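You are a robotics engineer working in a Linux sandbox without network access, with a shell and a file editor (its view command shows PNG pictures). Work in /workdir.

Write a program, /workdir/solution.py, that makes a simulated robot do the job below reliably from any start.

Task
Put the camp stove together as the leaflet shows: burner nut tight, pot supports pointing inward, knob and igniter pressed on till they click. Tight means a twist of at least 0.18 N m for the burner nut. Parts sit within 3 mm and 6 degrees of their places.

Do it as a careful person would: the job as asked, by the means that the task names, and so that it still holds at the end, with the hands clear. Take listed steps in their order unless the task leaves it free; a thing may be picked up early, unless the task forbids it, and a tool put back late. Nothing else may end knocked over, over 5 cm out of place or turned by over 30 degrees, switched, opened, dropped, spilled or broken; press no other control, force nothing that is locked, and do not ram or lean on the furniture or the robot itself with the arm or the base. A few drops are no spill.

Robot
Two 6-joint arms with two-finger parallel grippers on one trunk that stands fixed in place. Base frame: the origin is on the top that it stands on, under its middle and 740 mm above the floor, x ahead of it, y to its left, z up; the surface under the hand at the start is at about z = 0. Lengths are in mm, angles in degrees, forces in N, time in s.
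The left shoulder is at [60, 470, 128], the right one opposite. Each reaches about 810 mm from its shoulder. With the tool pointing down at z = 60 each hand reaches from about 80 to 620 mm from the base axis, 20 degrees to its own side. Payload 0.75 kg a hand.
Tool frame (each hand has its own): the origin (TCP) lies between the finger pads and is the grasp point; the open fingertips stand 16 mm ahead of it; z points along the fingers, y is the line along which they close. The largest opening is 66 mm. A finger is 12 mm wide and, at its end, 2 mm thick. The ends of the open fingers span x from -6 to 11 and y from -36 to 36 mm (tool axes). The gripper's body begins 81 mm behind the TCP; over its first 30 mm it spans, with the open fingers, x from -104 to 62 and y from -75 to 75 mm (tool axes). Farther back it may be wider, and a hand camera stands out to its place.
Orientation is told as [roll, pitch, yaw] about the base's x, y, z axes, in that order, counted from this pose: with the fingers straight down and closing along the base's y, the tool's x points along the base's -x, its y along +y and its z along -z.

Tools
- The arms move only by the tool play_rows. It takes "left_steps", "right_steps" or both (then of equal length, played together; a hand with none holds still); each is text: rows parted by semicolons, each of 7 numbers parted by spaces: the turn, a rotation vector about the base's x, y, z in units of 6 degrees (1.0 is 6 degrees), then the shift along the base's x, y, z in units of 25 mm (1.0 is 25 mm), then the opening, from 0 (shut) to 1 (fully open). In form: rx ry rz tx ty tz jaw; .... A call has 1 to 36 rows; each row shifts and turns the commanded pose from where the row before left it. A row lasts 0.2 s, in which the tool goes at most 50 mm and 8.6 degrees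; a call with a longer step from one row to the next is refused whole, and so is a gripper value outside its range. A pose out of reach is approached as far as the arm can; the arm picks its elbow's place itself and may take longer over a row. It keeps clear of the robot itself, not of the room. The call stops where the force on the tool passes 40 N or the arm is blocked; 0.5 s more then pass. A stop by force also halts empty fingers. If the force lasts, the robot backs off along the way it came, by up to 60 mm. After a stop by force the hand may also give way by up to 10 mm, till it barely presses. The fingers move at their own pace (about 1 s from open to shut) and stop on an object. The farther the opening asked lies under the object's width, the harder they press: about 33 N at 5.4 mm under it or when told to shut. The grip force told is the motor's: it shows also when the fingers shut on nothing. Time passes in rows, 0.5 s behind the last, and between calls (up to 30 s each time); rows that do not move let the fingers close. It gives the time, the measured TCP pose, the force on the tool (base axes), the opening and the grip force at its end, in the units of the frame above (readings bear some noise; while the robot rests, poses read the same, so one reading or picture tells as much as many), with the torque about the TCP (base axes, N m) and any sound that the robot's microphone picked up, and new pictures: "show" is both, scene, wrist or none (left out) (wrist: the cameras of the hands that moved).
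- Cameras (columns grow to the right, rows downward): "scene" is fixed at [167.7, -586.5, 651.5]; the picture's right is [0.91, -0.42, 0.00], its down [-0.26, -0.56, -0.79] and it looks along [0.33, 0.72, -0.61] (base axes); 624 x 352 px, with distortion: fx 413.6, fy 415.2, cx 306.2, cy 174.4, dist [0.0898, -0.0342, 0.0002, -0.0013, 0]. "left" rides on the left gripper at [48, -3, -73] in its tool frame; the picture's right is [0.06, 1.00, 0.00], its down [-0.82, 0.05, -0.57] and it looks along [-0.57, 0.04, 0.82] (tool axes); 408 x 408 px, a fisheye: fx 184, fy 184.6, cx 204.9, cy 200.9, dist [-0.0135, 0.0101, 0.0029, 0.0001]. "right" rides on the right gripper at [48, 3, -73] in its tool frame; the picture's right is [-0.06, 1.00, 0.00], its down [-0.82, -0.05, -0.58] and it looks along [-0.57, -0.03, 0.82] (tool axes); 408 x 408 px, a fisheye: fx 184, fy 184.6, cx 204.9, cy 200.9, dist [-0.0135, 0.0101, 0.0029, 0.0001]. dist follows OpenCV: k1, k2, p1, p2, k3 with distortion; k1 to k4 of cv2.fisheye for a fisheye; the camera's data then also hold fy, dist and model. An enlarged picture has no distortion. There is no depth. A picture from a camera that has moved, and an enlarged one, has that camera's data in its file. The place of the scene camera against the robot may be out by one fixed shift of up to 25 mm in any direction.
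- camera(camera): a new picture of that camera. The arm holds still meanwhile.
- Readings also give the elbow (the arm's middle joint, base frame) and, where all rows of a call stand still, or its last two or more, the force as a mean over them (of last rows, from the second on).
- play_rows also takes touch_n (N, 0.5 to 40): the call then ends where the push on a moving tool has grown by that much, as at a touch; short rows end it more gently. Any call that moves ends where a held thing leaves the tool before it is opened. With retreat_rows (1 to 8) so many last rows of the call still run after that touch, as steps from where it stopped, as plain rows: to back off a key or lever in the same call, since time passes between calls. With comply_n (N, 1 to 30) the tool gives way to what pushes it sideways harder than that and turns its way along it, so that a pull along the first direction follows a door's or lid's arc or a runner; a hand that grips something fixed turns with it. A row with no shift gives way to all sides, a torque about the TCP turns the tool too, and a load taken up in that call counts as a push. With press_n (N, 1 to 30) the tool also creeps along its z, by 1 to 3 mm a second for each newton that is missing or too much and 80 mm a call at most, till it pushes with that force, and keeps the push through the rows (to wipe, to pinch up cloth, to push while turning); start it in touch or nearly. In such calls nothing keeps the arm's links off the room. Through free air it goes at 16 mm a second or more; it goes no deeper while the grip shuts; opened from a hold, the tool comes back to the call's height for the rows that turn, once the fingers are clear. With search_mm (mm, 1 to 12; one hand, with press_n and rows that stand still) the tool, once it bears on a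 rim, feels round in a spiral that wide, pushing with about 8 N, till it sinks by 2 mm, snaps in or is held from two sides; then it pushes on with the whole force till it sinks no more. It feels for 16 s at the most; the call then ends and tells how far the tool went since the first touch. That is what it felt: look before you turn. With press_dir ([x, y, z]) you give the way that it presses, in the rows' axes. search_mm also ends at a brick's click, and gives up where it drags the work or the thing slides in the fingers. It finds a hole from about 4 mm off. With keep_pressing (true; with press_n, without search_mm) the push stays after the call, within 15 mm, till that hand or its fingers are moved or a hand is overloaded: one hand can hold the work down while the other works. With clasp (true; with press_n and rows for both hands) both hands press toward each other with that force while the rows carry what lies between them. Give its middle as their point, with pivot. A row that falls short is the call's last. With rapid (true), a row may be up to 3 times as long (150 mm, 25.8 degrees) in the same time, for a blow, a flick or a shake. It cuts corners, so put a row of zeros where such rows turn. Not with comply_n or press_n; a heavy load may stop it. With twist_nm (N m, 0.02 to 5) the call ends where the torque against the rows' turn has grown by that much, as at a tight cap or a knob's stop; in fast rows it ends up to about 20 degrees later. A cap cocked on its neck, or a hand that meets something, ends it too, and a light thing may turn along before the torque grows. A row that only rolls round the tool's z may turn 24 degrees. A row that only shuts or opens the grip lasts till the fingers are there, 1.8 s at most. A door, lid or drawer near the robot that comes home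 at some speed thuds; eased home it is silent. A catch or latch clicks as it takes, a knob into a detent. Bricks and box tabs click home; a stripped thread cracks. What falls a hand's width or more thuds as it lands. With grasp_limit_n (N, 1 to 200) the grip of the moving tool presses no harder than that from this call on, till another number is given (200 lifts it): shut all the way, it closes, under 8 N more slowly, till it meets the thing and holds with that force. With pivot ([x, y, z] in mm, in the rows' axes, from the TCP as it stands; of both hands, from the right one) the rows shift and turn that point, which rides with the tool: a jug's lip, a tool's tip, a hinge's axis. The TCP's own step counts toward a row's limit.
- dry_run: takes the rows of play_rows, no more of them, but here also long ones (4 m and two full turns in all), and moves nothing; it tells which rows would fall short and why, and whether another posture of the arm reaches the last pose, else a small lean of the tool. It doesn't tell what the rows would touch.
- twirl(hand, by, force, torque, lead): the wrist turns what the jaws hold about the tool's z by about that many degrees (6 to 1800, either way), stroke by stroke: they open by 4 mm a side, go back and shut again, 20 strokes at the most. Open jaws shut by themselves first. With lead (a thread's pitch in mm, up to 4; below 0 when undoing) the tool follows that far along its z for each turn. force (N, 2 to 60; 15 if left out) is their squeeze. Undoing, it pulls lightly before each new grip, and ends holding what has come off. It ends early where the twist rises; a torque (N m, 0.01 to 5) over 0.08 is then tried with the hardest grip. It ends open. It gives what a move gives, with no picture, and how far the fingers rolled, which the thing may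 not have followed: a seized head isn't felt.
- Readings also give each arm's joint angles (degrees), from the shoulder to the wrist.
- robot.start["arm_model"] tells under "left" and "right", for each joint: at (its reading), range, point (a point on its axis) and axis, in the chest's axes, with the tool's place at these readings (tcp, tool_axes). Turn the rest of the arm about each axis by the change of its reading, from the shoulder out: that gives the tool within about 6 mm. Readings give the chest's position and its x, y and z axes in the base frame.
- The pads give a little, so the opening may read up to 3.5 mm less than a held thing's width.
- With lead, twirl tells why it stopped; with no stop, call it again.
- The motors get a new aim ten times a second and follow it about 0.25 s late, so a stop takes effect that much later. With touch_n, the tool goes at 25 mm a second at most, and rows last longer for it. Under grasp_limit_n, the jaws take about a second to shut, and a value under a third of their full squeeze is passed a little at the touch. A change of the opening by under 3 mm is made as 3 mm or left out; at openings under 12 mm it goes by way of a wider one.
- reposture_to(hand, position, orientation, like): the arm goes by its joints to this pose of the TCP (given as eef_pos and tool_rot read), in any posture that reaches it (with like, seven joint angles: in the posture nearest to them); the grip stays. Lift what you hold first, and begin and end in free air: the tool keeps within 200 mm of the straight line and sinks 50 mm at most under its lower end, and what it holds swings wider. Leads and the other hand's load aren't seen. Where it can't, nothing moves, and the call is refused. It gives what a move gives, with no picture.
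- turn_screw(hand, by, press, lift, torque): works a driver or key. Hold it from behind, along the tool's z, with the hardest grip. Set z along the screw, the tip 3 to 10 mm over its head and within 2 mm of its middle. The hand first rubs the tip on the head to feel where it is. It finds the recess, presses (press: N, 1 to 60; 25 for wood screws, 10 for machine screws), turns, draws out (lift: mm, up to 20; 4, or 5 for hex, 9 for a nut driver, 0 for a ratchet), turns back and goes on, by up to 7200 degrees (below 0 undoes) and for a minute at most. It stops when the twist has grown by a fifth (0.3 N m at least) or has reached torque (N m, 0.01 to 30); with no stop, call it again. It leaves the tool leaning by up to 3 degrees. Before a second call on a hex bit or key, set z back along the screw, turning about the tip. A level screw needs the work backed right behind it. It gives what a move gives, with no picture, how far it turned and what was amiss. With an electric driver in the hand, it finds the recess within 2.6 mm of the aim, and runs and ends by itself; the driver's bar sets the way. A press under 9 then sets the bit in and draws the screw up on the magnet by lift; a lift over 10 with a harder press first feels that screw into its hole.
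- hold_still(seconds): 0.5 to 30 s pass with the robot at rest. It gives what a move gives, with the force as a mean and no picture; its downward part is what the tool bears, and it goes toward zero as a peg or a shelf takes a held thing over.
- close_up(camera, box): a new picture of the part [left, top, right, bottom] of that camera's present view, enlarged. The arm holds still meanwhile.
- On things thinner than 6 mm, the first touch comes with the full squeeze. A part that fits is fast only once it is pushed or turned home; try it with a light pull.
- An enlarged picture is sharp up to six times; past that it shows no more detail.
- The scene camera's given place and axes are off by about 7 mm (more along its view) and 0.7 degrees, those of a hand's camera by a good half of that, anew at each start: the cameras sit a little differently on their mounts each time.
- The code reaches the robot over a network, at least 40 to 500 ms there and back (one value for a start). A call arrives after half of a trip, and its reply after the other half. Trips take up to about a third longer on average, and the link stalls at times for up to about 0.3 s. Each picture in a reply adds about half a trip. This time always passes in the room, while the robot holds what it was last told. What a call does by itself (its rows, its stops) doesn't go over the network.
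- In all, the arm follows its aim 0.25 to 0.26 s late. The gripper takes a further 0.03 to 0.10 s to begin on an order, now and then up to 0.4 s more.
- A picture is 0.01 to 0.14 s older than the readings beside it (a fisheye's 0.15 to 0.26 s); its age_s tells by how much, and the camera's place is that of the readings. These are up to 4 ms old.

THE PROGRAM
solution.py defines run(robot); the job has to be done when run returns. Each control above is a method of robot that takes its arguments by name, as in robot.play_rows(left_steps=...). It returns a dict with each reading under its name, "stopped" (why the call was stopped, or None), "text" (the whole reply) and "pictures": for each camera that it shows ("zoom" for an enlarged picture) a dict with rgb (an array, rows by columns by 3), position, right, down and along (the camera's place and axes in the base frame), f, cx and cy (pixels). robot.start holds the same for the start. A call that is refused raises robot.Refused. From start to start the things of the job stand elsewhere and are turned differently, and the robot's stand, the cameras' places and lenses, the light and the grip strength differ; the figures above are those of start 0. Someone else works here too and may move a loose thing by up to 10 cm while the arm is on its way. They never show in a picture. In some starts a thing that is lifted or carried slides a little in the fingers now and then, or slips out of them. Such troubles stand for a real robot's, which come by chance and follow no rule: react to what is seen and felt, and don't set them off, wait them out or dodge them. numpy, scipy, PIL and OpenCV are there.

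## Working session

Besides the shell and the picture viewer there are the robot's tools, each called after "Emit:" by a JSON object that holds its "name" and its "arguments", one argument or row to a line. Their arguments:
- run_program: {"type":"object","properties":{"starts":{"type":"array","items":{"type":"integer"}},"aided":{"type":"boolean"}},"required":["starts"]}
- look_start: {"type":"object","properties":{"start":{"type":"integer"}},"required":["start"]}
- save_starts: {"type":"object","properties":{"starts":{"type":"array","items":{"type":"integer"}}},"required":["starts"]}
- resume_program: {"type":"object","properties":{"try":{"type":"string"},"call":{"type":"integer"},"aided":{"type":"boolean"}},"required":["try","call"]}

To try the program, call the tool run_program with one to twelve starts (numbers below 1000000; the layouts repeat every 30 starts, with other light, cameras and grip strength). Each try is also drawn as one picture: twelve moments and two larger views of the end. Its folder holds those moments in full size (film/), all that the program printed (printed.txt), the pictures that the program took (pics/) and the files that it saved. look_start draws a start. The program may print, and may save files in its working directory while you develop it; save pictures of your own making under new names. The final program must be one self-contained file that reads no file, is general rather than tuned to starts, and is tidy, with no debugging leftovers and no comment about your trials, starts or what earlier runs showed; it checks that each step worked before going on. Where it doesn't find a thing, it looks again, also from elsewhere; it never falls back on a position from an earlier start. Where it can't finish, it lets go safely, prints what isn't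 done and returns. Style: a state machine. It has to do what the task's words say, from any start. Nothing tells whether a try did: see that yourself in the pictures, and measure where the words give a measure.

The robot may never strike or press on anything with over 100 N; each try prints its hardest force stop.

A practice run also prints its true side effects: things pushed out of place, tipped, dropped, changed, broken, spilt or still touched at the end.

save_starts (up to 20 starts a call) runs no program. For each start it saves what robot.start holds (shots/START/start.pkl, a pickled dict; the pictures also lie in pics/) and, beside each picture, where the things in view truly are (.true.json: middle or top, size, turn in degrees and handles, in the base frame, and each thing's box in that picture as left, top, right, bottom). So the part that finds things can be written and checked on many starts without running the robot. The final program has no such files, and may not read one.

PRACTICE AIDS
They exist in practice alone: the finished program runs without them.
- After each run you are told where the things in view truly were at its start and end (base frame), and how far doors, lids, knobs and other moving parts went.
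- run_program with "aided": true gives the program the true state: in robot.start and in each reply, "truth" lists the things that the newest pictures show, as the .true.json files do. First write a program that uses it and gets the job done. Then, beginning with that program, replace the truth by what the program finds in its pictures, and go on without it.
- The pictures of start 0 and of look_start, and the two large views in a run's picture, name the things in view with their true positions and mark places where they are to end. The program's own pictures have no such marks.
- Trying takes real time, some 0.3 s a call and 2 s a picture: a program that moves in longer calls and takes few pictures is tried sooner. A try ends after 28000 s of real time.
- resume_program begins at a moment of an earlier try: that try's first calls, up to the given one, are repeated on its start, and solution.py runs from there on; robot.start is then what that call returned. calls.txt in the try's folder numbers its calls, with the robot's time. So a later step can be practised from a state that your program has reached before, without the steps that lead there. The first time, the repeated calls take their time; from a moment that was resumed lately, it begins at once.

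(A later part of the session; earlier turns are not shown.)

```bash
cd /workdir && cat src/30_vision.py src/40_arm.py
```

```text
# ------------------------------------------------------------------ vision

TABLE_COLOUR = np.array([1.0, 0.9, 0.75], np.float32)
# Each Colour against the table's, in logarithms: brightness, red over green, blue over green.
TINTS = np.array([(-0.08, 0.01, -0.03), (-0.78, -0.10, 0.20), (-0.03, -0.08, 0.13), (-0.08, 0.05, -0.50),
                  (-0.30, 0.26, -0.39), (-0.65, 0.64, 0.09), (-0.22, -0.37, 0.0)], np.float32)
CELL = 2.0  # of the maps in which things are sought


def camera_pose(picture):
    pose = shift(*picture["position"])
    axes = np.array([picture["right"], picture["down"], picture["along"]], float).T
    pose[:3, :3] = Rotation.from_matrix(axes).as_matrix()
    return pose


def lens_pixels(picture, points):
    """Where points of the camera's frame show in a picture."""
    centre = np.array([picture["cx"], picture["cy"]])
    if picture.get("model") != "fisheye":
        return centre + picture["f"] * points[..., :2] / np.maximum(points[..., 2:], 1e-3)
    off = np.maximum(length(points[..., :2]), 1e-9)
    angle = np.arctan2(off, points[..., 2])
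    bent = angle * np.polyval(np.r_[picture["dist"][::-1], 1], angle ** 2)
    return centre + points[..., :2] * (bent / off)[..., None] * (picture["f"], picture["fy"])


def wood_colour(rgb):
    """The table's colour in a picture, or None if too little of it shows."""
    pixels = cv2.blur(rgb.astype(np.float32), (3, 3))[::3, ::3].reshape(-1, 3) + 1
    red, green, blue = pixels.T
    wood = (red > 70) & (red < 252) & (np.abs(green / red - 0.9) < 0.08) & (np.abs(blue / red - 0.76) < 0.12)
    return np.median(pixels[wood], axis=0) if wood.mean() > 0.12 else None


def classify(colours):
    """The Colour nearest to each of these balanced colours."""
    red, green, blue = np.moveaxis(np.log((colours + 0.03) / (TABLE_COLOUR + 0.03)), -1, 0)
    tints = np.stack([green, red - green, blue - green], -1)
    return length((tints[..., None, :] - TINTS) * np.float32([0.35, 1.0, 0.8])).argmin(-1)


def map_cells(xs, ys, height):
    x, y = np.meshgrid(xs, ys, indexing="ij")
    return np.stack([x, y, np.full(x.shape, height)], -1)


def best_place(cells, inner, outer, outline, reach, yaws):
    """Lays an outline over a map at each place and yaw; gives the best score and that pose.

    outline(points) tells how far points lie outside the thing, which is no wider than reach
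    about its origin. The score is the mean of inner within it plus the mean of outer round it.
    """
    span = CELL * np.arange(-int(reach / CELL) - 8, int(reach / CELL) + 9)
    best = -np.inf, None
    for yaw in yaws:
        gap = outline(carry(about_z(-yaw), map_cells(span, span, 0.0)))
        within, around = (gap < 0).astype(np.float32), ((gap > 4) & (gap < 14)).astype(np.float32)
        scores = (cv2.filter2D(inner, -1, within / within.sum(), borderType=cv2.BORDER_CONSTANT)
                  + cv2.filter2D(outer, -1, around / around.sum(), borderType=cv2.BORDER_CONSTANT))
        if scores.max() > best[0]:
            best = scores.max(), standing(*cells.reshape(-1, 3)[scores.argmax(), :2], yaw)
    return best


@dataclass
class Match:
    """A shape laid over a picture."""
    pose: np.ndarray
    share: float        # of its visible edge samples, those that were found
    found: int
    spread: np.ndarray  # covariance of the pose, in its own frame


class View:
    """A hand camera's picture, balanced on the table's colour, with the camera's true place."""

    def __init__(self, picture, arm):
        self.picture = picture
        self.joints = backward(arm.shoulder, camera_pose(picture) @ inverse(arm.told_mount))
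        self.arm = arm
        self.width = arm.width
        self.colour = picture["rgb"].astype(np.float32) * (TABLE_COLOUR / arm.wood)
        self.smooth = cv2.GaussianBlur(self.colour, (0, 0), 0.8)
        self.size = np.array(self.colour.shape[1::-1])

    @property
    def tool(self):
        return self.arm.pose_at(self.joints)

    @property
    def camera(self):
        return self.tool @ self.arm.mount

    def eye_in(self, pose):
        return carry(inverse(pose), origin(self.camera))

    def pixels(self, pose, points):
        return lens_pixels(self.picture, carry(inverse(self.camera) @ pose, points))

    def shows(self, pose, points, blockers):
        """Which points of a thing are in the picture and behind neither a finger nor a blocker."""
        pixels = self.pixels(pose, points)
        return (((pixels > 3) & (pixels < self.size - 4)).all(-1)
                & ~behind_fingers(carry(inverse(self.tool) @ pose, points), origin(self.arm.mount), self.width)
                & unhidden(carry(pose, points), origin(self.camera), blockers, 1.0))

    def colours_at(self, pose, points):
        x, y = np.clip(np.rint(self.pixels(pose, points)), 0, self.size - 1).astype(int).T
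        return self.smooth[y, x]

    # Seeking things in a wide picture

    @cached_property
    def labels(self):
        """The Colour of each pixel; the hand and the picture's rim count as hidden."""
        labels = classify(self.colour)
        y, x = np.indices(labels.shape)
        labels[(np.hypot(x - self.picture["cx"], y - self.picture["cy"]) > 185) | (y > 330)] = Colour.HIDDEN
        for side in (1, -1):
            tip = self.pixels(self.tool, finger_corners(self.width, side)[2])
            out, down = side * (x - tip[0]), y - tip[1]
            labels[(out > 0.25 * down - 7) & (down > 0.2 * out - 7)] = Colour.HIDDEN
        return labels

    def labels_at(self, points):
        x, y = np.moveaxis(np.clip(np.rint(self.pixels(np.eye(4), points)), 0, self.size - 1).astype(int), -1, 0)
        return self.labels[y, x]

    def seek(self, colour, height, outline, reach, yaws=(0,), known=()):
        """Seeks an outline of this colour at this height, apart from the known solids; see best_place."""
        x, y, _ = carry(self.camera, (0, 0, 170))
        cells = map_cells(np.arange(x - 300, min(x + 300, 720), CELL), np.arange(y - 300, y + 300, CELL), height)
        labels = self.labels_at(cells)
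        coloured = np.flatnonzero(labels == colour)
        free = unhidden(cells.reshape(-1, 3)[coloured], origin(self.camera), known, 5.0)
        labels.flat[coloured[~free]] = Colour.HIDDEN
        gains = np.full(len(Colour), 0.3, np.float32)
        gains[[Colour.WOOD, Colour.HIDDEN, colour]] = -0.3, -0.5, 1.0
        return best_place(cells, gains[labels], -(labels == colour).astype(np.float32), outline, reach, yaws)

    # Fitting a shape's edges

    def _normals(self, pose, edges):
        """The samples' pixels, and the directions across their edges toward the inner side."""
        here, ahead, inner = self.pixels(pose, edges[:, :3] + 0.1 * np.stack([0 * edges[:, :3], edges[:, 3:6],
                                                                              edges[:, 6:9]]))
        normals = unit(ahead - here)[:, ::-1] * (-1, 1)
        return here, normals * np.where(((inner - here) * normals).sum(1) < 0, -1, 1)[:, None]

    @staticmethod
    def _strength(step, contrast):
        return np.where(contrast.any(-1), (step * contrast).sum(-1), length(step))

    def _candidates(self, pose, edges, reach, turns):
        """The few poses within reach (along the pose's axes) at which the edges fit roughly."""
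        middle = edges[:, :3].mean(0)
        eye = self.eye_in(pose)
        distance = length(eye - middle)
        sight = unit(eye - middle)
        across = unit(np.cross(sight, (0.1, 0.2, 1.0)))
        axes = np.array([across, np.cross(sight, across), sight])
        pixel = 1 / length(np.diff(self.pixels(pose, [middle, middle + across]), axis=0))[0]
        blur = np.clip(max(reach) / pixel / 16, 1.5, 4.0)
        step = 1.3 * blur * pixel
        steps = step * np.array([1, 1, min(8.0, 0.7 * distance / length(edges[:, :3] - middle).max())])
        counts = (np.abs(axes) @ reach / steps).astype(int)
        grid = np.stack(np.meshgrid(*[s * np.arange(-n, n + 1) for s, n in zip(steps, counts)]), -1).reshape(-1, 3) @ axes
        grid = grid[(np.abs(grid) <= np.array(reach) + step).all(1)].astype(np.float32)
        soft = cv2.GaussianBlur(self.colour, (0, 0), blur)
        slope_y, slope_x = (np.pad(s * 2.5 * blur, ((1, 1), (1, 1), (0, 0))) for s in np.gradient(soft, axis=(0, 1)))
        few = edges[::1 + len(edges) // 130]
        contrast = few[:, 9:].astype(np.float32)
        found = []
        for turn in turns:
            turned = pose @ turned_about(middle, turn, np.eye(4))
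            normals = self._normals(turned, few)[1].astype(np.float32)
            for some in np.array_split(grid, 1 + len(grid) // 3000):
                pixels = np.rint(self.pixels(turned, few[:, :3] + some[:, None])) + 1
                x, y = np.clip(pixels, 0, self.size + 1).astype(int).transpose(2, 0, 1)
                rise = slope_x[y, x] * normals[:, :1] + slope_y[y, x] * normals[:, 1:]
                score = np.tanh(self._strength(rise, contrast) / 0.3).sum(1)
                found += [(score[i], turned, some[i]) for i in np.argsort(-score)[:12]]
        chosen = []
        for _, turned, move in sorted(found, key=lambda item: -item[0]):
            if len(chosen) < 4 and all(np.abs(axes @ (move - other) / steps).max() > 1.5 for _, other in chosen):
                chosen.append((turned, move))
        return [turned @ shift(*move) for turned, move in chosen], 2 * blur

    def _trace(self, pose, edges, reach):
        """For each sample, the nearest strong edge within reach (pixels) across it."""
        pixels, normals = self._normals(pose, edges)
        offsets = np.arange(-np.ceil(reach) - 1.5, np.ceil(reach) + 1.6, 0.5)
        x, y = (pixels[:, None] + offsets[:, None] * normals[:, None]).transpose(2, 0, 1)
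        profile = np.stack([map_coordinates(self.smooth[..., c], [y, x], order=1, mode="nearest") for c in range(3)], -1)
        strength = self._strength(profile[:, 4:] - profile[:, :-4], edges[:, None, 9:])
        before, peak, after, offsets = strength[:, :-2], strength[:, 1:-1], strength[:, 2:], offsets[3:-3]
        worth = np.where((peak >= before) & (peak > after) & (peak > 0.045), np.sqrt(np.abs(peak)), 0)
        best = (np.arange(len(edges)), (worth * np.exp(-(offsets / reach) ** 2)).argmax(1))
        fine = 0.25 * (before - after)[best] / np.minimum((before - 2 * peak + after)[best], -1e-9)
        ok = worth[best] > 0
        return ok, (pixels + (offsets[best[1]] + np.where(ok, fine, 0))[:, None] * normals)[ok], normals[ok]

    def _refine(self, pose, outline, expected, doubt, reach):
        """Draws the outline onto the picture's edges, held to the expected pose by its doubt."""
        nudges = [from_vector(1e-3 * axis) for axis in np.eye(6)]
        prior = np.diag(1 / np.square(doubt))
        for span in (reach, 0.7 * reach, 0.5 * reach, 2.5, 2.0):
            span = max(span, 2.0)
            edges = outline(pose)
            if len(edges) < 12:
                return None
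            ok, marks, normals = self._trace(pose, edges, span)
            points = edges[ok, :3]
            for _ in range(3):
                moved = np.stack([points] + [carry(nudge, points) for nudge in nudges])
                gaps = ((self.pixels(pose, moved) - marks) * normals).sum(-1)
                jacobian = (gaps[1:] - gaps[0]).T / 1e-3
                weights = 1 / (1 + (gaps[0] / (0.3 * span)) ** 2) / (0.5 * span) ** 2
                information = jacobian.T @ (weights[:, None] * jacobian)
                pull = jacobian.T @ (weights * gaps[0]) + prior @ to_vector(inverse(expected) @ pose)
                pose = pose @ from_vector(-np.linalg.solve(information + prior, pull))
        found = np.exp(-(gaps[0] / 1.3) ** 2).sum()
        return Match(pose, found / len(edges), int(found), np.linalg.inv(information + 1e-4 * np.eye(6)))

    def match(self, expected, edges_from, reach, doubt, turns=((0, 0, 0),), blockers=None):
        """Finds a shape near its expected pose; edges_from(eye) gives its edges in its own frame.

        It is sought within reach along its axes and at these turns (rotation vectors). doubt is how
        far each of its three turns and three shifts may be off. Without blockers, nothing hides it.
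        """
        def outline(pose):
            edges = edges_from(self.eye_in(pose))
            return edges if blockers is None else edges[self.shows(pose, edges[:, :3], blockers)]

        nothing = Match(expected, 0.0, 0, np.eye(6))
        if len(outline(expected)) < 12:
            return nothing
        starts, span = self._candidates(expected, outline(expected), reach, turns)
        matches = [self._refine(start, outline, expected, np.array(doubt, float), span) for start in starts]
        return max(filter(None, matches), key=lambda match: match.share * match.found, default=nothing)

    def match_resting(self, shape, expected, blockers, reach, swivel=0.0, sag=0.5, rise=5.0):
        """Finds a thing that may have slid by reach, swivelled, risen or sunk, and seem tilted by sag."""
        up = expected[2, :3]
        upright = np.abs(up) > 0.7
        turns = np.linspace(-swivel, swivel, 1 + 2 * int(swivel / 3))[:, None] * up
        doubt = np.r_[np.where(upright, swivel + 2, sag), np.where(upright, rise, reach)]
        return self.match(expected, shape.edges, np.where(upright, rise, reach), doubt, turns, blockers)

    def paint_share(self, shape, pose, blockers):
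        """How much of a round part's paint shows in its own colour at this pose."""
        shares = []
        for colour, radius, height in shape.paint:
            points = edge_arc((0, 0, height), radius, 24)[:, :3]
            points = points[self.shows(pose, points, blockers) & unhidden(points, self.eye_in(pose), shape.solids, -0.15)]
            if len(points):
                shares.append(np.mean(classify(self.colours_at(pose, points)) == colour))
        return np.mean(shares) if shares else 0.0


# -------------------------------------------------------------------- arms

# How far each joint's command must lead before friction lets the joint move.
STICTION = np.array([0.08, 0.60, 0.27, 0.11, 0.13, 0.09])
STIFFNESS = np.radians([43e3, 265e3, 227e3, 10e3, 37e3, 10.4e3])   # N mm for a degree of lead


class Link:
    """The way to the robot; it keeps the newest readings and counts the clicks that are heard."""

    def __init__(self, robot):
        self.robot = robot
        self.readings = dict(robot.start)
        self.snaps = 0

    def call(self, control, **arguments):
        try:
            reply = getattr(self.robot, control)(**arguments)
        except self.robot.Refused as refusal:
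            raise Trouble(f"{control} was refused: {refusal}") from refusal
        self.readings.update(reply)
        self.snaps += any(line.startswith("heard") and ("snap" in line or "click" in line)
                          for line in reply["text"].splitlines())
        return reply


class Arm:
    """One arm. Its poses are true ones: the readings, put right by what its camera has seen."""

    def __init__(self, link, side):
        self.link, self.side = link, side
        start = link.robot.start
        self.shoulder = np.add(start["arm_model"][side]["point"][1], start["chest position"])
        self.sign = np.sign(self.shoulder[1])
        self.lens = start["pictures"][side]
        self.told_mount = inverse(self._read_pose()) @ camera_pose(self.lens)
        self.fingers_mount = self.mount = self.told_mount
        self.offsets = np.zeros(6)
        self.aim = self.joints
        self.jaw = OPENING
        self.wood = np.array([195.0, 175.0, 146.0], np.float32)
        self.balance(self.lens)

    def _read_pose(self):
        pose = shift(*self.link.readings[self.side + "_eef_pos"])
        pose[:3, :3] = Rotation.from_euler("xyz", self.link.readings[self.side + "_tool_rot"], degrees=True).as_matrix()
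        return pose @ about_y(180)

    @property
    def joints(self):
        return backward(self.shoulder, self._read_pose())

    @property
    def width(self):
        return self.link.readings[self.side + "_width"]

    @property
    def twist(self):
        """The torque with which the hand turns what it holds clockwise."""
        return -np.dot(self.link.readings[self.side + "_wrist_torque"], self.pose[:3, 2])

    @property
    def pose(self):
        return self.pose_at(self.joints)

    def pose_at(self, joints):
        return forward(self.shoulder, joints + self.offsets)

    def joints_for(self, poses):
        return backward(self.shoulder, poses) - self.offsets

    def slack(self, poses):
        """How far the joint nearest to its limit is from it at each pose; below 0 it is out of reach."""
        joints = self.joints_for(poses)
        return np.minimum(joints - JOINT_LOW, JOINT_HIGH - joints).min(-1)

    def azimuth(self, point):
        return bearing(np.asarray(point)[:2] - self.shoulder[:2])

    # Moving

    def _rows(self, aims):
        """The rows that take the command through these joint angles, cut to the allowed size."""
        rows, last = [], self.aim
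        for aim in aims:
            a, b = forward(self.shoulder, last), forward(self.shoulder, aim)
            most = 8.0 if (aim - last)[:5].any() else 22.0
            pieces = 1 + int(max(angle_between(a, b) / most, length(origin(b) - origin(a)) / 45))
            for k in range(1, pieces + 1):
                b = forward(self.shoulder, last + (aim - last) * k / pieces)
                numbers = np.r_[to_vector(b @ inverse(a))[:3] / 6, (origin(b) - origin(a)) / 25, self.jaw / OPENING]
                rows.append(" ".join(f"{number:.4f}" for number in numbers))
                a = b
            last = aim
        return rows

    def command(self, aims, **options):
        """Plays commanded joint angles and gives the reply."""
        rows = self._rows(aims)
        self.aim = np.array(aims[-1])
        for first in range(0, len(rows), 36):
            reply = self.link.call("play_rows", **{self.side + "_steps": ";".join(rows[first:first + 36])}, **options)
            if reply["stopped"] or "out of reach" in reply["text"]:
                self.aim = self.joints
                break
        return reply

    def follow(self, path, rest=1, touching=False, **options):
        """Moves through joint angles, each joint's command leading by its friction."""
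        before = self.joints
        lead = np.clip(self.aim - before, -STICTION, STICTION)
        aims, last = [], before
        for k, joints in enumerate(path):
            ahead = path[min(k + 1, len(path) - 1)] - last
            lead = np.where(np.abs(ahead) > 0.04, np.sign(ahead) * STICTION, lead)
            aims.append(joints + lead)
            last = joints
        reply = self.command(aims + aims[-1:] * rest, **options)
        if not touching:
            if reply["stopped"] or "out of reach" in reply["text"]:
                raise Trouble(f"the {self.side} arm was held up ({reply['stopped'] or 'out of reach'})")
            now = self.joints
            moved = (now - before) * np.sign(lead) > 0.12
            self.aim = now + np.where(moved, np.sign(lead) * STICTION, np.clip(self.aim - now, -STICTION, STICTION))
        return reply

    def line(self, start, end, step):
        """Joint angles along the straight way between two poses, easing in and out."""
        turn, move = to_vector(end @ inverse(start))[:3], origin(end) - origin(start)
        count = 1 + int(1.3 * max(length(move) / step, length(turn) / 6))
        share = np.arange(1, count + 1) / count
        share = 0.4 * share + 0.6 * share ** 2 * (3 - 2 * share)
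        return [self.joints_for(shift(*s * move) @ turned_about(origin(start), s * turn, start)) for s in share]

    def swing(self, start, end):
        """Joint angles along the joints' own straight way between two poses."""
        first, last = self.joints_for(start), self.joints_for(end)
        count = 1 + int(max(np.abs(last - first).max() / 7, length(origin(end) - origin(start)) / 32))
        return [first + (last - first) * k / count for k in range(1, count + 1)]

    def glide(self, pose, step=15.0, **options):
        return self.follow(self.line(self.pose, pose, step), **options)

    def settle(self, pose, point=FINGERTIPS, across=0.6, height=1.0):
        """Corrects the hand till a point of it is where it would be at the pose, asking less with each try."""
        for ease in np.linspace(1, 2.5, 8):
            miss = origin(self.pose @ point) - origin(pose @ point)
            if length(miss[:2]) < ease * across and abs(miss[2]) < ease * height:
                return
            self.follow([self.joints_for(pose)], rest=2)

    def strain(self, joints, point, force):
        """The lead that makes the joints push with this force (a vector) at a point of the tool."""
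        places = np.array([origin(self.pose_at(joints + nudge) @ point) for nudge in 1e-3 * np.eye(6)])
        rates = (places - origin(self.pose_at(joints) @ point)) / 1e-3
        return np.degrees(rates @ force) / STIFFNESS

    def press(self, pose, point, force, rows=6):
        """Moves toward the pose while a downward push at a point of the tool grows to this force."""
        start, joints = self.aim, self.joints_for(pose)
        strain = self.strain(joints, point, (0, 0, -force))
        end = joints + strain + np.clip(3 * strain, -STICTION, STICTION)
        return self.command([start + (end - start) * min(1, k / rows) for k in range(1, rows + 3)])

    def roll(self, angle, step=8.0, **options):
        """Turns the wrist alone, to this commanded angle."""
        start, count = self.aim, 1 + int(abs(angle - self.aim[5]) / step)
        return self.command([np.r_[start[:5], start[5] + (angle - start[5]) * min(1, k / count)]
                             for k in range(1, count + 3)], **options)

    def relax(self):
        self.command([self.joints] * 2)

    def set_jaw(self, width):
        self.jaw = float(np.clip(width, 0, OPENING))
        self.command([self.aim] * 2)

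    # Seeing

    def balance(self, picture):
        wood = wood_colour(picture["rgb"])
        if wood is not None:
            self.wood = wood

    def look(self):
        picture = self.link.call("camera", camera=self.side)["pictures"][self.side]
        self.balance(picture)
        return View(picture, self)

    def look_at(self, points, margin=0.0):
        """An enlarged picture that takes in these points and a margin round them."""
        local = carry(inverse(self.pose @ self.mount), np.atleast_2d(points))
        pixels = lens_pixels(self.lens, local)
        extra = self.lens["f"] * np.arctan(margin / length(local))[:, None]
        low, high = (pixels - extra).min(0), (pixels + extra).max(0)
        middle, half = (low + high) / 2, np.maximum((high - low) / 2, 22)
        margins = np.where(half < 45, 15, 45)   # a wide picture is stretched too much near the rim
        low, high = np.clip(middle - half, margins, 320), np.clip(middle + half, 88, 408 - margins)
        reply = self.link.call("close_up", camera=self.side, box=[int(v) for v in np.r_[low, high]])
        return View(reply["pictures"]["zoom"], self)

    def find_fingers(self):
        """Finds where the camera really sits, from how the open fingers show in it."""
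        edges = carry_edges(inverse(FINGERTIPS), finger_edges(self.width))
        view = self.look_at(carry(self.pose @ FINGERTIPS, edges[:, :3]), 12)
        expected = view.tool @ FINGERTIPS
        match = view.match(expected, lambda eye: edges, (14, 12, 14), (0.3, 0.3, 0.3, 8, 8, 8))
        if match.share < 0.6:
            raise Trouble(f"the {self.side} camera does not make out its fingers")
        self.fingers_mount = self.mount = FINGERTIPS @ inverse(match.pose) @ view.camera


class Calibration:
    """Works out the arms' joint offsets from the poses in which their cameras saw the stove."""
    DOUBT = np.r_[[1.8] * 6, [0.25] * 3, 0.7, 0.7, 0.3]
    LOOSENESS = np.diag(np.square([0.15, 0.15, 0.15, 0.7, 0.7, 0.7]))

    def __init__(self, arms, stove):
        self.arms = arms
        self.errors = np.zeros((len(arms), 12))     # of each arm's joints and camera mount
        self.place = np.r_[origin(stove)[:2], bearing(stove[:3, 0])]
        self.sightings = []

    def _mount(self, index, errors):
        return FINGERTIPS @ from_vector(errors[6:]) @ inverse(FINGERTIPS) @ self.arms[index].fingers_mount

    def _misfits(self, unknowns):
        errors, stove = unknowns[:-3].reshape(self.errors.shape), standing(*unknowns[-3:])
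        mounts = [self._mount(index, row) for index, row in enumerate(errors)]
        parts = [(errors / self.DOUBT).ravel()]
        for index, joints, camera_in_stove, weight in self.sightings:
            camera = forward(self.arms[index].shoulder, joints + errors[index, :6]) @ mounts[index]
            parts.append(weight @ to_vector(camera_in_stove @ inverse(camera) @ stove))
        return np.concatenate(parts)

    def add(self, view, match):
        """Takes in a sighting of the stove and gives how far it is from the best fit."""
        weight = np.linalg.inv(np.linalg.cholesky(match.spread + self.LOOSENESS))
        self.sightings.append((self.arms.index(view.arm), view.joints, inverse(match.pose) @ view.camera, weight))
        fit = least_squares(self._misfits, np.r_[self.errors.ravel(), self.place], loss="soft_l1", f_scale=2.0,
                            xtol=1e-5, ftol=1e-4)
        self.errors, self.place = fit.x[:-3].reshape(self.errors.shape), fit.x[-3:]
        for index, arm in enumerate(self.arms):
            arm.offsets, arm.mount = self.errors[index, :6], self._mount(index, self.errors[index])
        return length(fit.fun[-6:])
```

```bash
cd /workdir && cat src/50_scene.py
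```

```text
# ------------------------------------------------------- what stands where

GOOD_SHARE = 0.5    # of a thing's edges must be found for it to count as seen


@dataclass(eq=False)
class Piece:
    """A thing of the job, and what is known about it."""
    shape: object
    seats: list = ()
    carrier: object = None      # the arm or piece that it rides on; None on the table
    place: np.ndarray = None    # its pose on the carrier
    lost: bool = True
    seat: Seat = None           # the seat that it has been put on
    firm: bool = False          # it needs no more pressing or screwing
    home: bool = False          # and it has been seen to sit right
    misses: int = 0             # looks in a row that did not find it

    @property
    def pose(self):
        return self.place if self.carrier is None else self.carrier.pose @ self.place

    @property
    def solids(self):
        return [solid.moved(self.pose) for solid in self.shape.solids]

    @property
    def loose(self):
        return self.carrier is None and isinstance(self.shape, Turned)

    @property
    def clearance(self):
        """How far above its seat it is."""
        return origin(self.place)[2] - origin(self.seat.pose)[2]

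    def ride(self, carrier, pose):
        self.carrier, self.place = carrier, pose if carrier is None else inverse(carrier.pose) @ pose
        self.lost = False

    def slide_to(self, seen):
        """Takes over the place and yaw at which it was seen; it stays level and at its height."""
        pose = self.pose
        turn = to_vector(seen @ inverse(pose))[2]
        self.ride(self.carrier, shift(*(origin(seen) - origin(pose))[:2]) @ turned_about(origin(pose), (0, 0, turn), pose))

    def put_on(self, stove, seat, height=0.0):
        self.ride(stove, stove.pose @ seat.pose @ shift(z=height))
        self.seat = seat

    def lose(self):
        """It is not where it was thought to be."""
        self.carrier, self.place = None, self.pose
        self.lost, self.seat, self.firm, self.home = True, None, False, False


class Scene:
    """The things on the table, and the ways to find them in pictures."""

    def __init__(self):
        self.stove, self.block, self.leaflet = Piece(STOVE), Piece(BLOCK), Piece(LEAFLET)
        self.parts = [Piece(shape, seats) for shape, seats in STEPS]
        self.nut, self.igniter = (self.alike(shape)[0] for shape in (NUT, IGNITER))
        self.supports = self.alike(SUPPORT)
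        for support, slot in zip(self.supports, BLOCK.slots):
            support.carrier, support.place, support.lost = self.block, slot, False

    def alike(self, shape):
        return [part for part in self.parts if part.shape is shape]

    def before(self, part):
        return self.parts[:self.parts.index(part)]

    def riders(self, carrier):
        return [part for part in self.parts if part.carrier is carrier]

    def known(self, but=()):
        return [piece for piece in [self.stove, self.block, self.leaflet] + self.parts
                if not piece.lost and piece not in but and not (piece.carrier is self.block and self.block.lost)]

    def solids(self, but=()):
        return ROBOT + [solid for piece in self.known(but) for solid in piece.solids]

    def free_seats(self, part):
        taken = [other.seat for other in self.parts]
        return [seat for seat in part.seats if seat not in taken]

    def due(self):
        """The part of the first step that is not done; of like parts, one that is in hand or on its seat."""
        waiting = [part for part in self.parts if not part.home]
        alike = [part for part in waiting if part.shape is waiting[0].shape]
        return min(alike, key=lambda part: (not isinstance(part.carrier, Arm), part.seat is None, part.lost), default=None)

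    def missing(self):
        return [piece for piece in [self.stove, self.block] + self.parts if piece.lost]

    def blockers(self, piece):
        """What may hide a piece, apart from itself."""
        return [solid for solid in self.solids(but=[piece]) if solid.distance(origin(piece.pose)) < 200]

    # Finding a thing near where it is expected

    def _match(self, arm, piece, expected, reach, **doubts):
        view = arm.look_at(carry(expected, piece.shape.landmarks), reach + 3)
        match = view.match_resting(piece.shape, expected, self.blockers(piece), reach, **doubts)
        piece.misses = 0 if match.share > GOOD_SHARE else piece.misses + 1
        if piece.misses:
            if piece.seat is None or piece.misses > 3:
                (self.block if piece.carrier is self.block else piece).lose()
            raise Trouble(f"the {piece.shape.name} is not seen where it was")
        return match.pose

    def locate(self, arm, piece, reach, swivel, carrier_too=True):
        """Looks at a piece and gives its pose as this arm sees it."""
        if piece.seat:
            return self.locate_on(arm, piece, self.locate(arm, self.stove, reach, swivel) if carrier_too else self.stove.pose)
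        upright_round = isinstance(piece.shape, Turned) and not piece.shape.lying
        pose = self._match(arm, piece, piece.pose, reach, swivel=0 if upright_round else swivel)
        if piece.carrier is self.block:
            self.block.slide_to(pose @ inverse(piece.place))
        else:
            piece.slide_to(pose)
        return pose

    def locate_on(self, arm, part, stove):
        """Looks at a part on its seat, given the stove's pose as this arm sees it."""
        pose = self._match(arm, part, stove @ part.place, 2.5, sag=2.0, rise=8)
        part.put_on(self.stove, part.seat, origin(inverse(stove @ part.seat.pose) @ pose)[2])
        return pose

    def see_in_hand(self, arm, part, reach):
        """Looks how a held part sits in the fingers, which close along its y axis; tells if it was made out."""
        view = arm.look_at(carry(part.pose, part.shape.landmarks), reach + 4)
        expected = view.tool @ part.place
        blockers = None if part.shape is SUPPORT else self.blockers(part)   # its narrow face shows between the pads
        best = view.match(expected, part.shape.edges, (reach, 1.5, reach), (1, 4, 1, reach, 1.5, reach), blockers=blockers)
        if best.share < 0.8:
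            for turn in range(-18, 19, 6):
                slid = view.match(expected, part.shape.edges, (12, 1.5, 12), (1, 20, 1, 12, 1.5, 12), [(0, turn, 0)], blockers)
                if slid.share > best.share + 0.06 and slid.found > best.found:
                    best = slid
        if best.share > GOOD_SHARE:
            part.place = inverse(view.tool) @ best.pose
        return best.share > GOOD_SHARE

    # Seeking in a wide picture; each find is confirmed in an enlarged one

    def seek(self, view, piece):
        if piece is self.stove:
            self._seek_stove(view)
        elif piece is self.block:
            self._seek_block(view)
        elif isinstance(piece.shape, Turned):
            self._seek_part(view, piece)

    @staticmethod
    def spot_stove(view):
        """The stove's rough pose in a wide picture, or None."""
        score, pose = view.seek(Colour.GREEN, STOVE.top, footprint(STOVE.solids[:2], 10), 140, range(0, 360, 10))
        return pose if score > 0.62 else None

    def sight_stove(self, arm, rough):
        """An enlarged view of the stove and its match, for an arm that may be far from where it is read."""
        view = arm.look_at(carry(rough, STOVE.landmarks), 20)
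        self.stove.place = rough
        return view, view.match_resting(STOVE, rough, self.blockers(self.stove), 18, swivel=9, sag=4, rise=22)

    def _seek_stove(self, view):
        rough = self.spot_stove(view)
        if rough is not None:
            match = self.sight_stove(view.arm, rough)[1]
            if match.share > GOOD_SHARE:
                self.stove.slide_to(match.pose)

    def _seek_block(self, view):
        supports = self.riders(self.block)
        tops = [box((-31, -3.5, 60), (11, 3.5, 80)).moved(support.place) for support in supports]
        first = self.block.place is None
        yaws = np.arange(0, 180, 5) if first else bearing(self.block.place[:3, 0]) + np.arange(-45, 46, 5)
        score, pose = view.seek(Colour.GREY, 79.5, footprint(tops, 76), 70, yaws, self.solids())
        if score < 0.3:
            return
        if first:
            spots = [edge_arc(BLOCK.hole, radius, 12)[:, :3] for radius in (3, 8)]
            pose = min(pose, pose @ about_z(180), key=lambda side: view.colours_at(side, np.vstack(spots)).sum(1).min())
        slot = min((support.place for support in supports), key=lambda place: view.eye_in(pose @ place)[1] ** 2)
        close = view.arm.look_at(carry(pose @ slot, SUPPORT.landmarks), 14)
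        match = close.match_resting(SUPPORT, pose @ slot, [BLOCK.solids[0].moved(pose)], 8, swivel=6, sag=1.5, rise=8)
        if match.share > GOOD_SHARE:
            self.block.place = pose
            self.block.slide_to(match.pose @ inverse(slot))

    def _seek_part(self, view, part):
        shape = part.shape
        height = shape.radius + 2 if shape.lying else shape.height - 1
        outline = footprint([solid.moved(shape.rest) for solid in shape.solids], height)
        known = self.solids()
        score, place = view.seek(shape.colour, height, outline, 30, range(0, 360, 30) if shape.lying else (0,), known)
        if score < 0.42:
            return
        close = view.arm.look_at(carry(place @ shape.rest, shape.landmarks), 14)
        alike = [other for other in self.parts if other.carrier is None and isinstance(other.shape, Turned)
                 and other.shape.colour == shape.colour and abs(other.shape.radius - shape.radius) < 2]
        guesses = [place @ about_z(yaw) @ shape.rest for yaw in (range(0, 360, 45) if shape.lying else (0,))]
        fits = []
        for other in alike:
            for guess in guesses:
                match = close.match_resting(other.shape, guess, known, 12, swivel=12 * shape.lying, sag=1.0)
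                fits.append((match.share * close.paint_share(other.shape, match.pose, known), match, other, guess))
        worth, match, other, guess = max(fits, key=lambda fit: fit[0])
        if worth > 0.35 and match.share > GOOD_SHARE:
            news = other.lost
            other.place = guess
            other.slide_to(match.pose)
            if part.lost and news:
                self._seek_part(view, part)

    def find_leaflet(self, views):
        """Finds the leaflet's stand by where the table is covered in all of these wide pictures."""
        cells = map_cells(np.arange(380, 750, CELL), np.arange(-560, 560, CELL), 0.0)
        labels = np.array([view.labels_at(cells) for view in views])
        table = (labels == Colour.WOOD).any(0).astype(np.float32)
        covered = (labels != Colour.HIDDEN).any(0) - table
        front = footprint([box((0, -210, -9), (90, 210, 9))], 0)
        score, pose = best_place(cells, covered - table, table, front, 230, range(-20, 21, 2))
        if score > 0.5:
            self.leaflet.ride(None, pose)
```

```bash
cd /workdir && cat src/60_planner.py
```

```text
# ---------------------------------------------------------------- planning

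TRAVEL_HEIGHT = 120.0   # hands and their loads pass over all but the leaflet at this height
WIND = 150.0            # the wrist turns the nut from minus this angle to this angle
DETOUR = 4.0            # what it costs to put a part down elsewhere first
DRAGGING = 2.5          # what it costs to drag the stove
HOPELESS = 25.0         # what a step counts that no hand can do


@dataclass(frozen=True)
class Stance:
    """How a hand stands at a thing."""
    arm: Arm
    grip: Grip
    spin: np.ndarray        # of the grip about the thing's axis
    tool: np.ndarray
    cost: float
    in_way: Piece = None    # a loose part that has to go first


@dataclass(frozen=True)
class Move:
    """A piece is taken in one stance and brought to another, at a seat or on the table.

    Without a second stance, it is on its seat already and is to be screwed or pressed home.
    """
    piece: Piece
    take: Stance
    put: Stance
    seat: Seat = None

    @property
    def cost(self):
        return self.take.grip.cost + self.take.cost + self.put.cost


def cheapest(options):
    return min(filter(None, options), key=lambda option: option.cost, default=None)


def effort(arm, tools, rise):
    """What it costs an arm to stand at each of these poses and to rise from there; infinite if it cannot."""
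    raised = shift(z=rise) @ tools
    joints, slack = arm.joints_for(tools), np.minimum(arm.slack(tools), arm.slack(raised))
    steady = np.abs(arm.joints_for(raised) - joints).max(-1) < 45
    cost = (np.clip(1 - slack / 12, 0, 1) + (joints[..., 3] / 90) ** 2 + 0.4 * (joints[..., 5] / 170) ** 2
            + 8 * np.abs(tools[..., 2, 1]))
    return np.where((slack > 0) & steady, cost, np.inf)


def room(tools, width, solids):
    """The room between the solids and the hand at each pose; 1 is ample, and at 0 they touch."""
    points, radii = hand_balls(width)
    places = points @ tools[:, :3, :3].transpose(0, 2, 1) + tools[:, None, :3, 3]
    gaps = np.min([solid.distance(places) for solid in solids], axis=0) - radii
    return (gaps / np.minimum(2 + 0.6 * (TIP_Z - points[:, 2]), 14)).min(-1)


def pinch(rooms):
    return np.where(rooms > 0.3, 3 * np.clip(1 - rooms, 0, 1) ** 2, np.inf)


def rise_at(piece, seat=None):
    """How far the hand must be able to go straight up from a piece."""
    return max(piece.shape.bite, seat.entry if seat else 0) + 12


class Planner:
    """Chooses hands, grips, places and ways."""

    def __init__(self, scene, arms):
        self.scene, self.arms = scene, arms
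        self.failures = []      # the stances in which something went wrong

    # Stances

    def _crowding(self, piece, tools):
        """What the hand's surroundings cost at each pose, and the loose part that is in its way there."""
        width, middle = opening_for(piece.shape), origin(tools[0])
        others = [other for other in self.scene.known(but=[piece]) if not isinstance(other.carrier, Arm)]
        fixed = ROBOT + [solid for other in others if not other.loose for solid in other.solids]
        costs = pinch(room(tools, width, [TABLE] + [solid for solid in fixed if solid.distance(middle) < 260]))
        in_way = np.full(len(tools), None)
        for other in others:
            if other.loose and length(origin(other.pose) - middle) < 220:
                extra = pinch(room(tools, width, other.solids))
                in_way[np.isinf(extra)] = other
                costs += np.minimum(extra, DETOUR + 2)
        return costs, in_way

    def _shunning(self, arm, tools):
        """What each pose costs for being like one in which something went wrong."""
        costs = np.zeros(len(tools))
        for failure in self.failures:
            if failure.arm is arm:
                near = length(tools[:, :3, 3] - origin(failure.tool)) < 30
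                costs += 0.7 * near * np.clip(1 - angle_between(tools, failure.tool) / 50, 0, 1)
        return costs

    def stance(self, arm, piece, grip, pose, seat=None):
        """The arm's best stance with this grip on a piece at this pose, or None."""
        tools = pose @ piece.shape.spins @ inverse(grip.held)
        costs = effort(arm, tools, rise_at(piece, seat))
        usable = np.flatnonzero(costs < 8)
        if not len(usable):
            return None
        crowding, in_way = self._crowding(piece, tools[usable])
        costs = costs[usable] + crowding + self._shunning(arm, tools[usable])
        best = costs.argmin()
        if np.isinf(costs[best]):
            return None
        return Stance(arm, grip, piece.shape.spins[usable[best]], tools[usable[best]], costs[best], in_way[best])

    def stances(self, piece, pose, seat=None, steepest=180):
        """The best stance of each free arm with each grip that is tilted by no more than steepest."""
        stances = [self.stance(arm, piece, grip, pose, seat) for arm in self.arms for grip in piece.shape.grips
                   if abs(grip.tilt) <= steepest and not self.scene.riders(arm)]
        return list(filter(None, stances))

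    def twister(self, arm, nut):
        """The stance in which the arm turns the nut, with the wrist wound back, or None."""
        tools = nut.pose @ ANY_SPIN @ inverse(SPIN_GRIP.held)
        crowding, _ = self._crowding(nut, tools)
        cost = effort(arm, tools, rise_at(nut)).min() + crowding.max()
        if np.isinf(cost):
            return None
        best = np.abs(arm.joints_for(tools)[:, 5] + WIND).argmin()
        return Stance(arm, SPIN_GRIP, ANY_SPIN[best], tools[best], cost + self._shunning(arm, tools)[best])

    def finisher(self, part):
        """The stance from which a part on its seat is best screwed or pressed home, or None."""
        if part.shape is NUT:
            return cheapest(self.twister(arm, part) for arm in self.arms)
        return cheapest(replace(stance, cost=stance.cost + stance.grip.cost + abs(stance.grip.tilt) / 20)
                        for stance in self.stances(part, part.pose, steepest=30))

    # Moves

    def _takes(self, part):
        """The stances in which a part can be taken; for a held part, the one that it is in."""
        if isinstance(part.carrier, Arm):
            tilt = np.degrees(np.arccos(-part.place[2, 2]))
            return [Stance(part.carrier, Grip(part.place, tilt, 0.0), np.eye(4), part.carrier.pose, 0.0)]
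        return self.stances(part, part.pose)

    def _moves(self, piece, takes, pose, seat=None):
        for take in takes:
            put = self.stance(take.arm, piece, take.grip, pose, seat)
            if put:
                yield Move(piece, take, put, seat)

    def delivery(self, parts):
        """The best move that brings one of these like parts to a free seat, or None."""
        moves = []
        for part in parts:
            takes = [take for take in self._takes(part) if abs(take.grip.tilt) < 52]
            for seat in self.scene.free_seats(part):
                moves += self._moves(part, takes, self.scene.stove.pose @ seat.pose, seat)
        return cheapest(moves)

    def _spots(self, part, keep_clear):
        """Free places on the table, each with what its narrowness and distance cost."""
        cells = map_cells(np.arange(130, 470, 20), np.arange(-380, 390, 20), 8.0).reshape(-1, 3)
        solids = self.scene.solids(but=[part]) + keep_clear
        gaps = np.min([solid.distance(cells) for solid in solids], axis=0) - part.shape.radius
        farthest = np.max([length(cells - arm.shoulder) for arm in self.arms], axis=0)
        costs = np.clip(70 - gaps, 0, None) / 25 + np.clip(farthest - 540, 0, None) / 100
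        spots = []
        for index in np.argsort(costs):
            if gaps[index] > 25 and len(spots) < 24 and all(length(cells[index] - other) > 45 for other, _ in spots):
                spots.append((cells[index], costs[index]))
        return spots

    def relay(self, part, keep_clear=(), limit=np.inf):
        """The best move that puts a part down at a free place, counting its way on to its seat.

        Gives None unless both together cost less than the limit.
        """
        takes = sorted((take for take in self._takes(part) if not take.in_way), key=lambda take: take.cost)
        seat = part.seats[0]
        puts = self.stances(replace(part, carrier=None), self.scene.stove.pose @ seat.pose, seat, steepest=45)
        best, least = None, limit
        for cell, cost in self._spots(part, list(keep_clear)) if takes else ():
            for yaw in range(0, 360, 30) if part.shape.lying else (0,):
                pose = standing(*cell[:2], yaw) @ part.shape.rest
                onward = cheapest(self._moves(part, puts, pose))
                total = cost + (onward.cost if onward else HOPELESS)
                if total < least:
                    move = cheapest(move for move in self._moves(part, takes, pose) if not move.put.in_way)
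                    if move and total + move.cost < least:
                        best, least = move, total + move.cost
        return best

    # The stove's place

    def _burden(self, part, seat, places):
        """What a step would cost by reach alone, with the stove at each of these places."""
        def put(arm, grip):
            tools = (places @ seat.pose)[:, None] @ part.shape.spins[::2] @ inverse(grip.held)
            return effort(arm, tools, rise_at(part, seat)).min(1)

        puts = {(arm, grip): grip.cost + put(arm, grip)
                for arm in self.arms for grip in part.shape.grips if abs(grip.tilt) <= 45}
        anyhow = np.min(list(puts.values()), axis=0)
        ways = [anyhow + (HOPELESS if part.shape is SUPPORT else DETOUR)]
        if part.lost or part.seat or isinstance(part.carrier, Arm):
            ways.append(anyhow)
        else:
            ways += [take.cost + puts[take.arm, take.grip] for take in self.stances(part, part.pose, steepest=45)]
        cost = np.min(ways, axis=0)
        if seat.perch:
            finishing = [SPIN_GRIP] if part.shape is NUT else [grip for grip in part.shape.grips if 0 <= grip.tilt <= 20]
            cost += np.min([grip.cost + put(arm, grip) for arm in self.arms for grip in finishing], axis=0)
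        return np.minimum(cost, HOPELESS + length(places[:, :2, 3] - (250, 0)) / 50)

    def _cramping(self, place):
        """What it would cost to get at the igniter and its hole with the stove at this place and built up."""
        if self.scene.igniter.seat:
            return 0.0
        future = Scene()
        future.block, future.leaflet = self.scene.block, self.scene.leaflet
        future.stove.ride(None, place)
        planner, igniter = Planner(future, self.arms), future.igniter
        for part in future.before(igniter):
            part.put_on(future.stove, future.free_seats(part)[0])
        seat = igniter.seats[0]
        stances = [cheapest(planner.stance(arm, igniter, grip, place @ seat.pose, seat)
                            for arm in self.arms for grip in IGNITER.grips if -50 < grip.tilt < -35)]
        if not self.scene.igniter.lost:
            stances.append(cheapest(planner.stances(igniter, self.scene.igniter.pose)))
        return sum(stance.cost if stance else HOPELESS for stance in stances)

    def _burdens(self, places):
        """What the remaining steps would cost at each place: those before the nut, and the others."""
        early, late = np.zeros((2, len(places)))
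        sockets = iter(self.scene.free_seats(self.scene.supports[0]))
        for part in self.scene.parts:
            if not part.firm:
                seat = part.seat or (next(sockets) if part.shape is SUPPORT else part.seats[0])
                total = early if part in self.scene.before(self.scene.nut) else late
                total += self._burden(part, seat, places)
        return early, late

    def _in_path(self, place):
        """The pieces that the stove would meet on its straight way to a place."""
        start = self.scene.stove.pose
        way = np.linspace(0, 1, 16)[:, None, None] * (origin(place) - origin(start))
        points = carry(start, STOVE.landmarks * (1, 1, 0.3)) + way

        def met(solids):
            gaps = np.min([solid.distance(points) for solid in solids], axis=(0, 2))
            return gaps.min() < min(18, gaps[0] - 2)

        others = [other for other in self.scene.known(but=[self.scene.stove]) if other.carrier is None]
        return [other for other in others if met(other.solids)] + [None] * bool(met(ROBOT))

    def drag(self):
        """The move that drags the stove to a better place, or clears its way there; None if it is best left."""
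        stove, nut = self.scene.stove, self.scene.nut
        ways = map_cells(np.arange(160, 430, 15), np.arange(-190, 120, 15), 0.0).reshape(-1, 3) - origin(stove.pose)
        ways = np.vstack([np.zeros(3), ways[length(ways) > 25]])
        places = np.array([shift(*way) @ stove.pose for way in ways])
        early, late = self._burdens(places)
        # While earlier steps are due, a second drag can still mend the later ones.
        cap = late.min() + DRAGGING + 3.5 if not all(part.firm for part in self.scene.before(nut)) else np.inf
        bounds = early + np.minimum(late, cap) + length(ways) / 150

        def burden(index):
            return early[index] + min(late[index] + self._cramping(places[index]), cap) + length(ways[index]) / 150

        best, least = None, burden(0) - DRAGGING
        handle = nut if nut.carrier is stove else stove
        takes = [take for take in self.stances(handle, handle.pose) if not take.in_way] if bounds.min() < least else []
        for index in np.argsort(bounds)[:150]:
            if bounds[index] >= least:
                break
            met = self._in_path(places[index])
            if bounds[index] + DETOUR * len(met) >= least or not all(other and other.loose for other in met):
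                continue
            move = cheapest(self._dragged(handle, take, ways[index]) for take in takes)
            cost = burden(index) + DETOUR * len(met) + move.cost / 2 if move else np.inf
            if cost < least:
                best, least = (move, met, ways[index]), cost
        if best is None:
            return None
        move, met, way = best
        swept = [solid.moved(shift(*share * way)) for solid in stove.solids[:2] for share in np.linspace(0, 1, 6)]
        return self.relay(met[0], swept) if met else move

    @staticmethod
    def _dragged(handle, take, way):
        """The move in which the hand keeps its orientation all along this way, or None."""
        tools = np.array([shift(*share * way) @ take.tool for share in np.linspace(0, 1, 5)])
        cost = effort(take.arm, tools, rise_at(handle)).max()
        if np.isfinite(cost) and np.abs(np.diff(take.arm.joints_for(tools), axis=0)).max() < 45:
            return Move(handle, take, replace(take, tool=tools[-1], cost=cost))
        return None

    def next_move(self, part):
        """What to do next so that this part, or one like it, gets home; None if no hand can do anything."""
        held = isinstance(part.carrier, Arm)
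        move = None if held else self.drag()
        if move:
            return move
        if part.seat:
            stance = self.finisher(part)
            move = stance and Move(part, stance, None, part.seat)
        else:
            move = self.delivery([part] if held else [other for other in self.scene.alike(part.shape)
                                                      if not other.seat and not other.lost])
            if part.shape is not SUPPORT and (move is None or move.cost > DETOUR + 2):
                move = self.relay(part, limit=move.cost - DETOUR - 1 if move else np.inf if held else HOPELESS) or move
        if move is None:
            return None
        crowded = [stance for stance in (move.take, move.put) if stance and stance.in_way]
        return self.clearing(crowded[0]) if crowded else move

    def clearing(self, stance):
        """The move that takes away the loose part that is in a stance's way, or None."""
        return self.relay(stance.in_way, [cylinder(110, 0, 50, *origin(stance.tool)[:2])])

    # Ways

    def _lowest(self, arm, tools):
        """The height of the lowest point of the hand and its load at each pose."""
        points = [hand_balls(OPENING)[0]] + [carry(part.place, part.shape.landmarks) for part in self.scene.riders(arm)]
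        return (tools[..., 2, :3] @ np.vstack(points).T).min(-1) + tools[..., 2, 3]

    def ascent(self, arm, pose):
        """From a pose to the height for travel: straight up while the arm reaches, then leaning outward."""
        ups = [shift(z=z) @ pose for z in np.linspace(max(0, TRAVEL_HEIGHT - self._lowest(arm, pose)), 0, 12)]
        axis = about_z(arm.azimuth(origin(pose)))[:3, 1]
        leaning = [turned_about(origin(ups[0]), -angle * axis, ups[0]) for angle in range(0, 60, 4)]

        def reached(other):
            return arm.slack(other) > 0 and np.abs(arm.joints_for(other) - arm.joints_for(pose)).max() < 100

        straight = next(filter(reached, ups), pose)
        return [pose, straight, next(filter(reached, leaning), straight)]

    def route(self, arm, goal):
        """Joint angles that take the hand up, across and down to a pose."""
        def lines(poses):
            return [joints for a, b in pairwise(poses) if not np.allclose(a, b, atol=0.01) for joints in arm.line(a, b, 22)]

        def tucked(pose):
            return standing(*arm.shoulder[:2], arm.azimuth(origin(pose))) @ shift(300, 0, 250) @ pointing_down(0)

        up, down = self.ascent(arm, arm.pose), self.ascent(arm, goal)[::-1]
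        start, end = up[-1], down[0]
        tall = ROBOT + ([] if self.scene.leaflet.lost else self.scene.leaflet.solids)
        ways = []
        for stops in ([], [tucked(start)], [tucked(end)], [tucked(start), tucked(end)]):
            across = [joints for a, b in pairwise([start] + stops + [end]) for joints in arm.swing(a, b)]
            tools = np.array([start] + [arm.pose_at(joints) for joints in across])
            ease = np.minimum(room(tools, OPENING, tall), (self._lowest(arm, tools) - TRAVEL_HEIGHT + 28) / 14)
            ways.append((min(ease.min() / max(min(1.0, 0.8 * ease[0], 0.8 * ease[-1]), 0.1), 1.0), across))
        return lines(up) + max(ways, key=lambda way: way[0])[1] + lines(down)
```

```bash
cd /workdir && cat build.py && ls . src t runs && cat src/../dev*.py 2>/dev/null | head -150
```

```text
import sys,glob,os,pickle,base64,zlib,numpy as np
# build.py final | [SNAP=run:call] build.py dev [extra files]
parts=[open(f).read() for f in sorted(glob.glob('src/*.py'))]
if sys.argv[1]=='dev':
    snap='None'
    if os.environ.get('SNAP'):
        run,call=os.environ['SNAP'].split(':'); d=pickle.load(open('runs/%s/log.pkl'%run,'rb')); start=dict(d['start']); start.pop('truth',None)
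        start['pictures']={c:dict(p,rgb=np.zeros((9,9,3),np.uint8)) for c,p in start['pictures'].items()}
        s=pickle.load(open('runs/%s/snaps.pkl'%run,'rb'))[int(call)]
        snap=repr(base64.b64encode(zlib.compress(pickle.dumps((start,s,int(call))))).decode())
    parts+=['\n\nSNAP = %s\n'%snap,open('dev/snapshot.py').read()]+[open(f).read() for f in sys.argv[2:]]+[open('dev/hooks.py').read()]
open('solution.py','w').write(''.join(parts).rstrip()+'\n')
compile(open('solution.py').read(),'solution.py','exec')
.:
an0.py
an1.py
an2.py
an3.py
an4.py
an5.py
an6.py
an7.py
an8.py
build.py
calls.py
collect.py
dev
dims.py
ed.py
kin0.py
lay.py
lib0.py
lib1.py
maps.py
mont.py
moves.py
off.py
old
pics
psim.py
replay.py
runs
shots
snap.py
solution.py
src
src_013
start0
sv.py
t
vw.py

runs:
001_start0
003_start0
004_start11
004_start6
004_start9
005_start10
005_start11
006_start11
006_start6
007_start11
008_start11
008_start9
009_start11
009_start9
010_start10
011_start30
011_start31
011_start32
011_start33
011_start34
011_start35
011_start36
011_start37
011_start38
011_start42
011_start43
011_start44
012_start0
013_start0
013_start2
013_start6
014_start2
015_start2
016_start2
017_start0
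017_start1
017_start6

src:
10_geometry.py
20_shapes.py
30_vision.py
40_arm.py
50_scene.py
60_planner.py
70_job.py

t:
a.png
b.png
basefit.pkl
cmd.py
cmd2.py
cmd3.py
cur.py
dbg
m.png
m1.py
m2.png
m2.py
m3.py
m4.py
m5.py
moves.py
p1.txt
p2.txt
p3.py
p4.py
p5.py
rep.txt
v1.py
v2.py
v3.py
v4.py
v5.py
```

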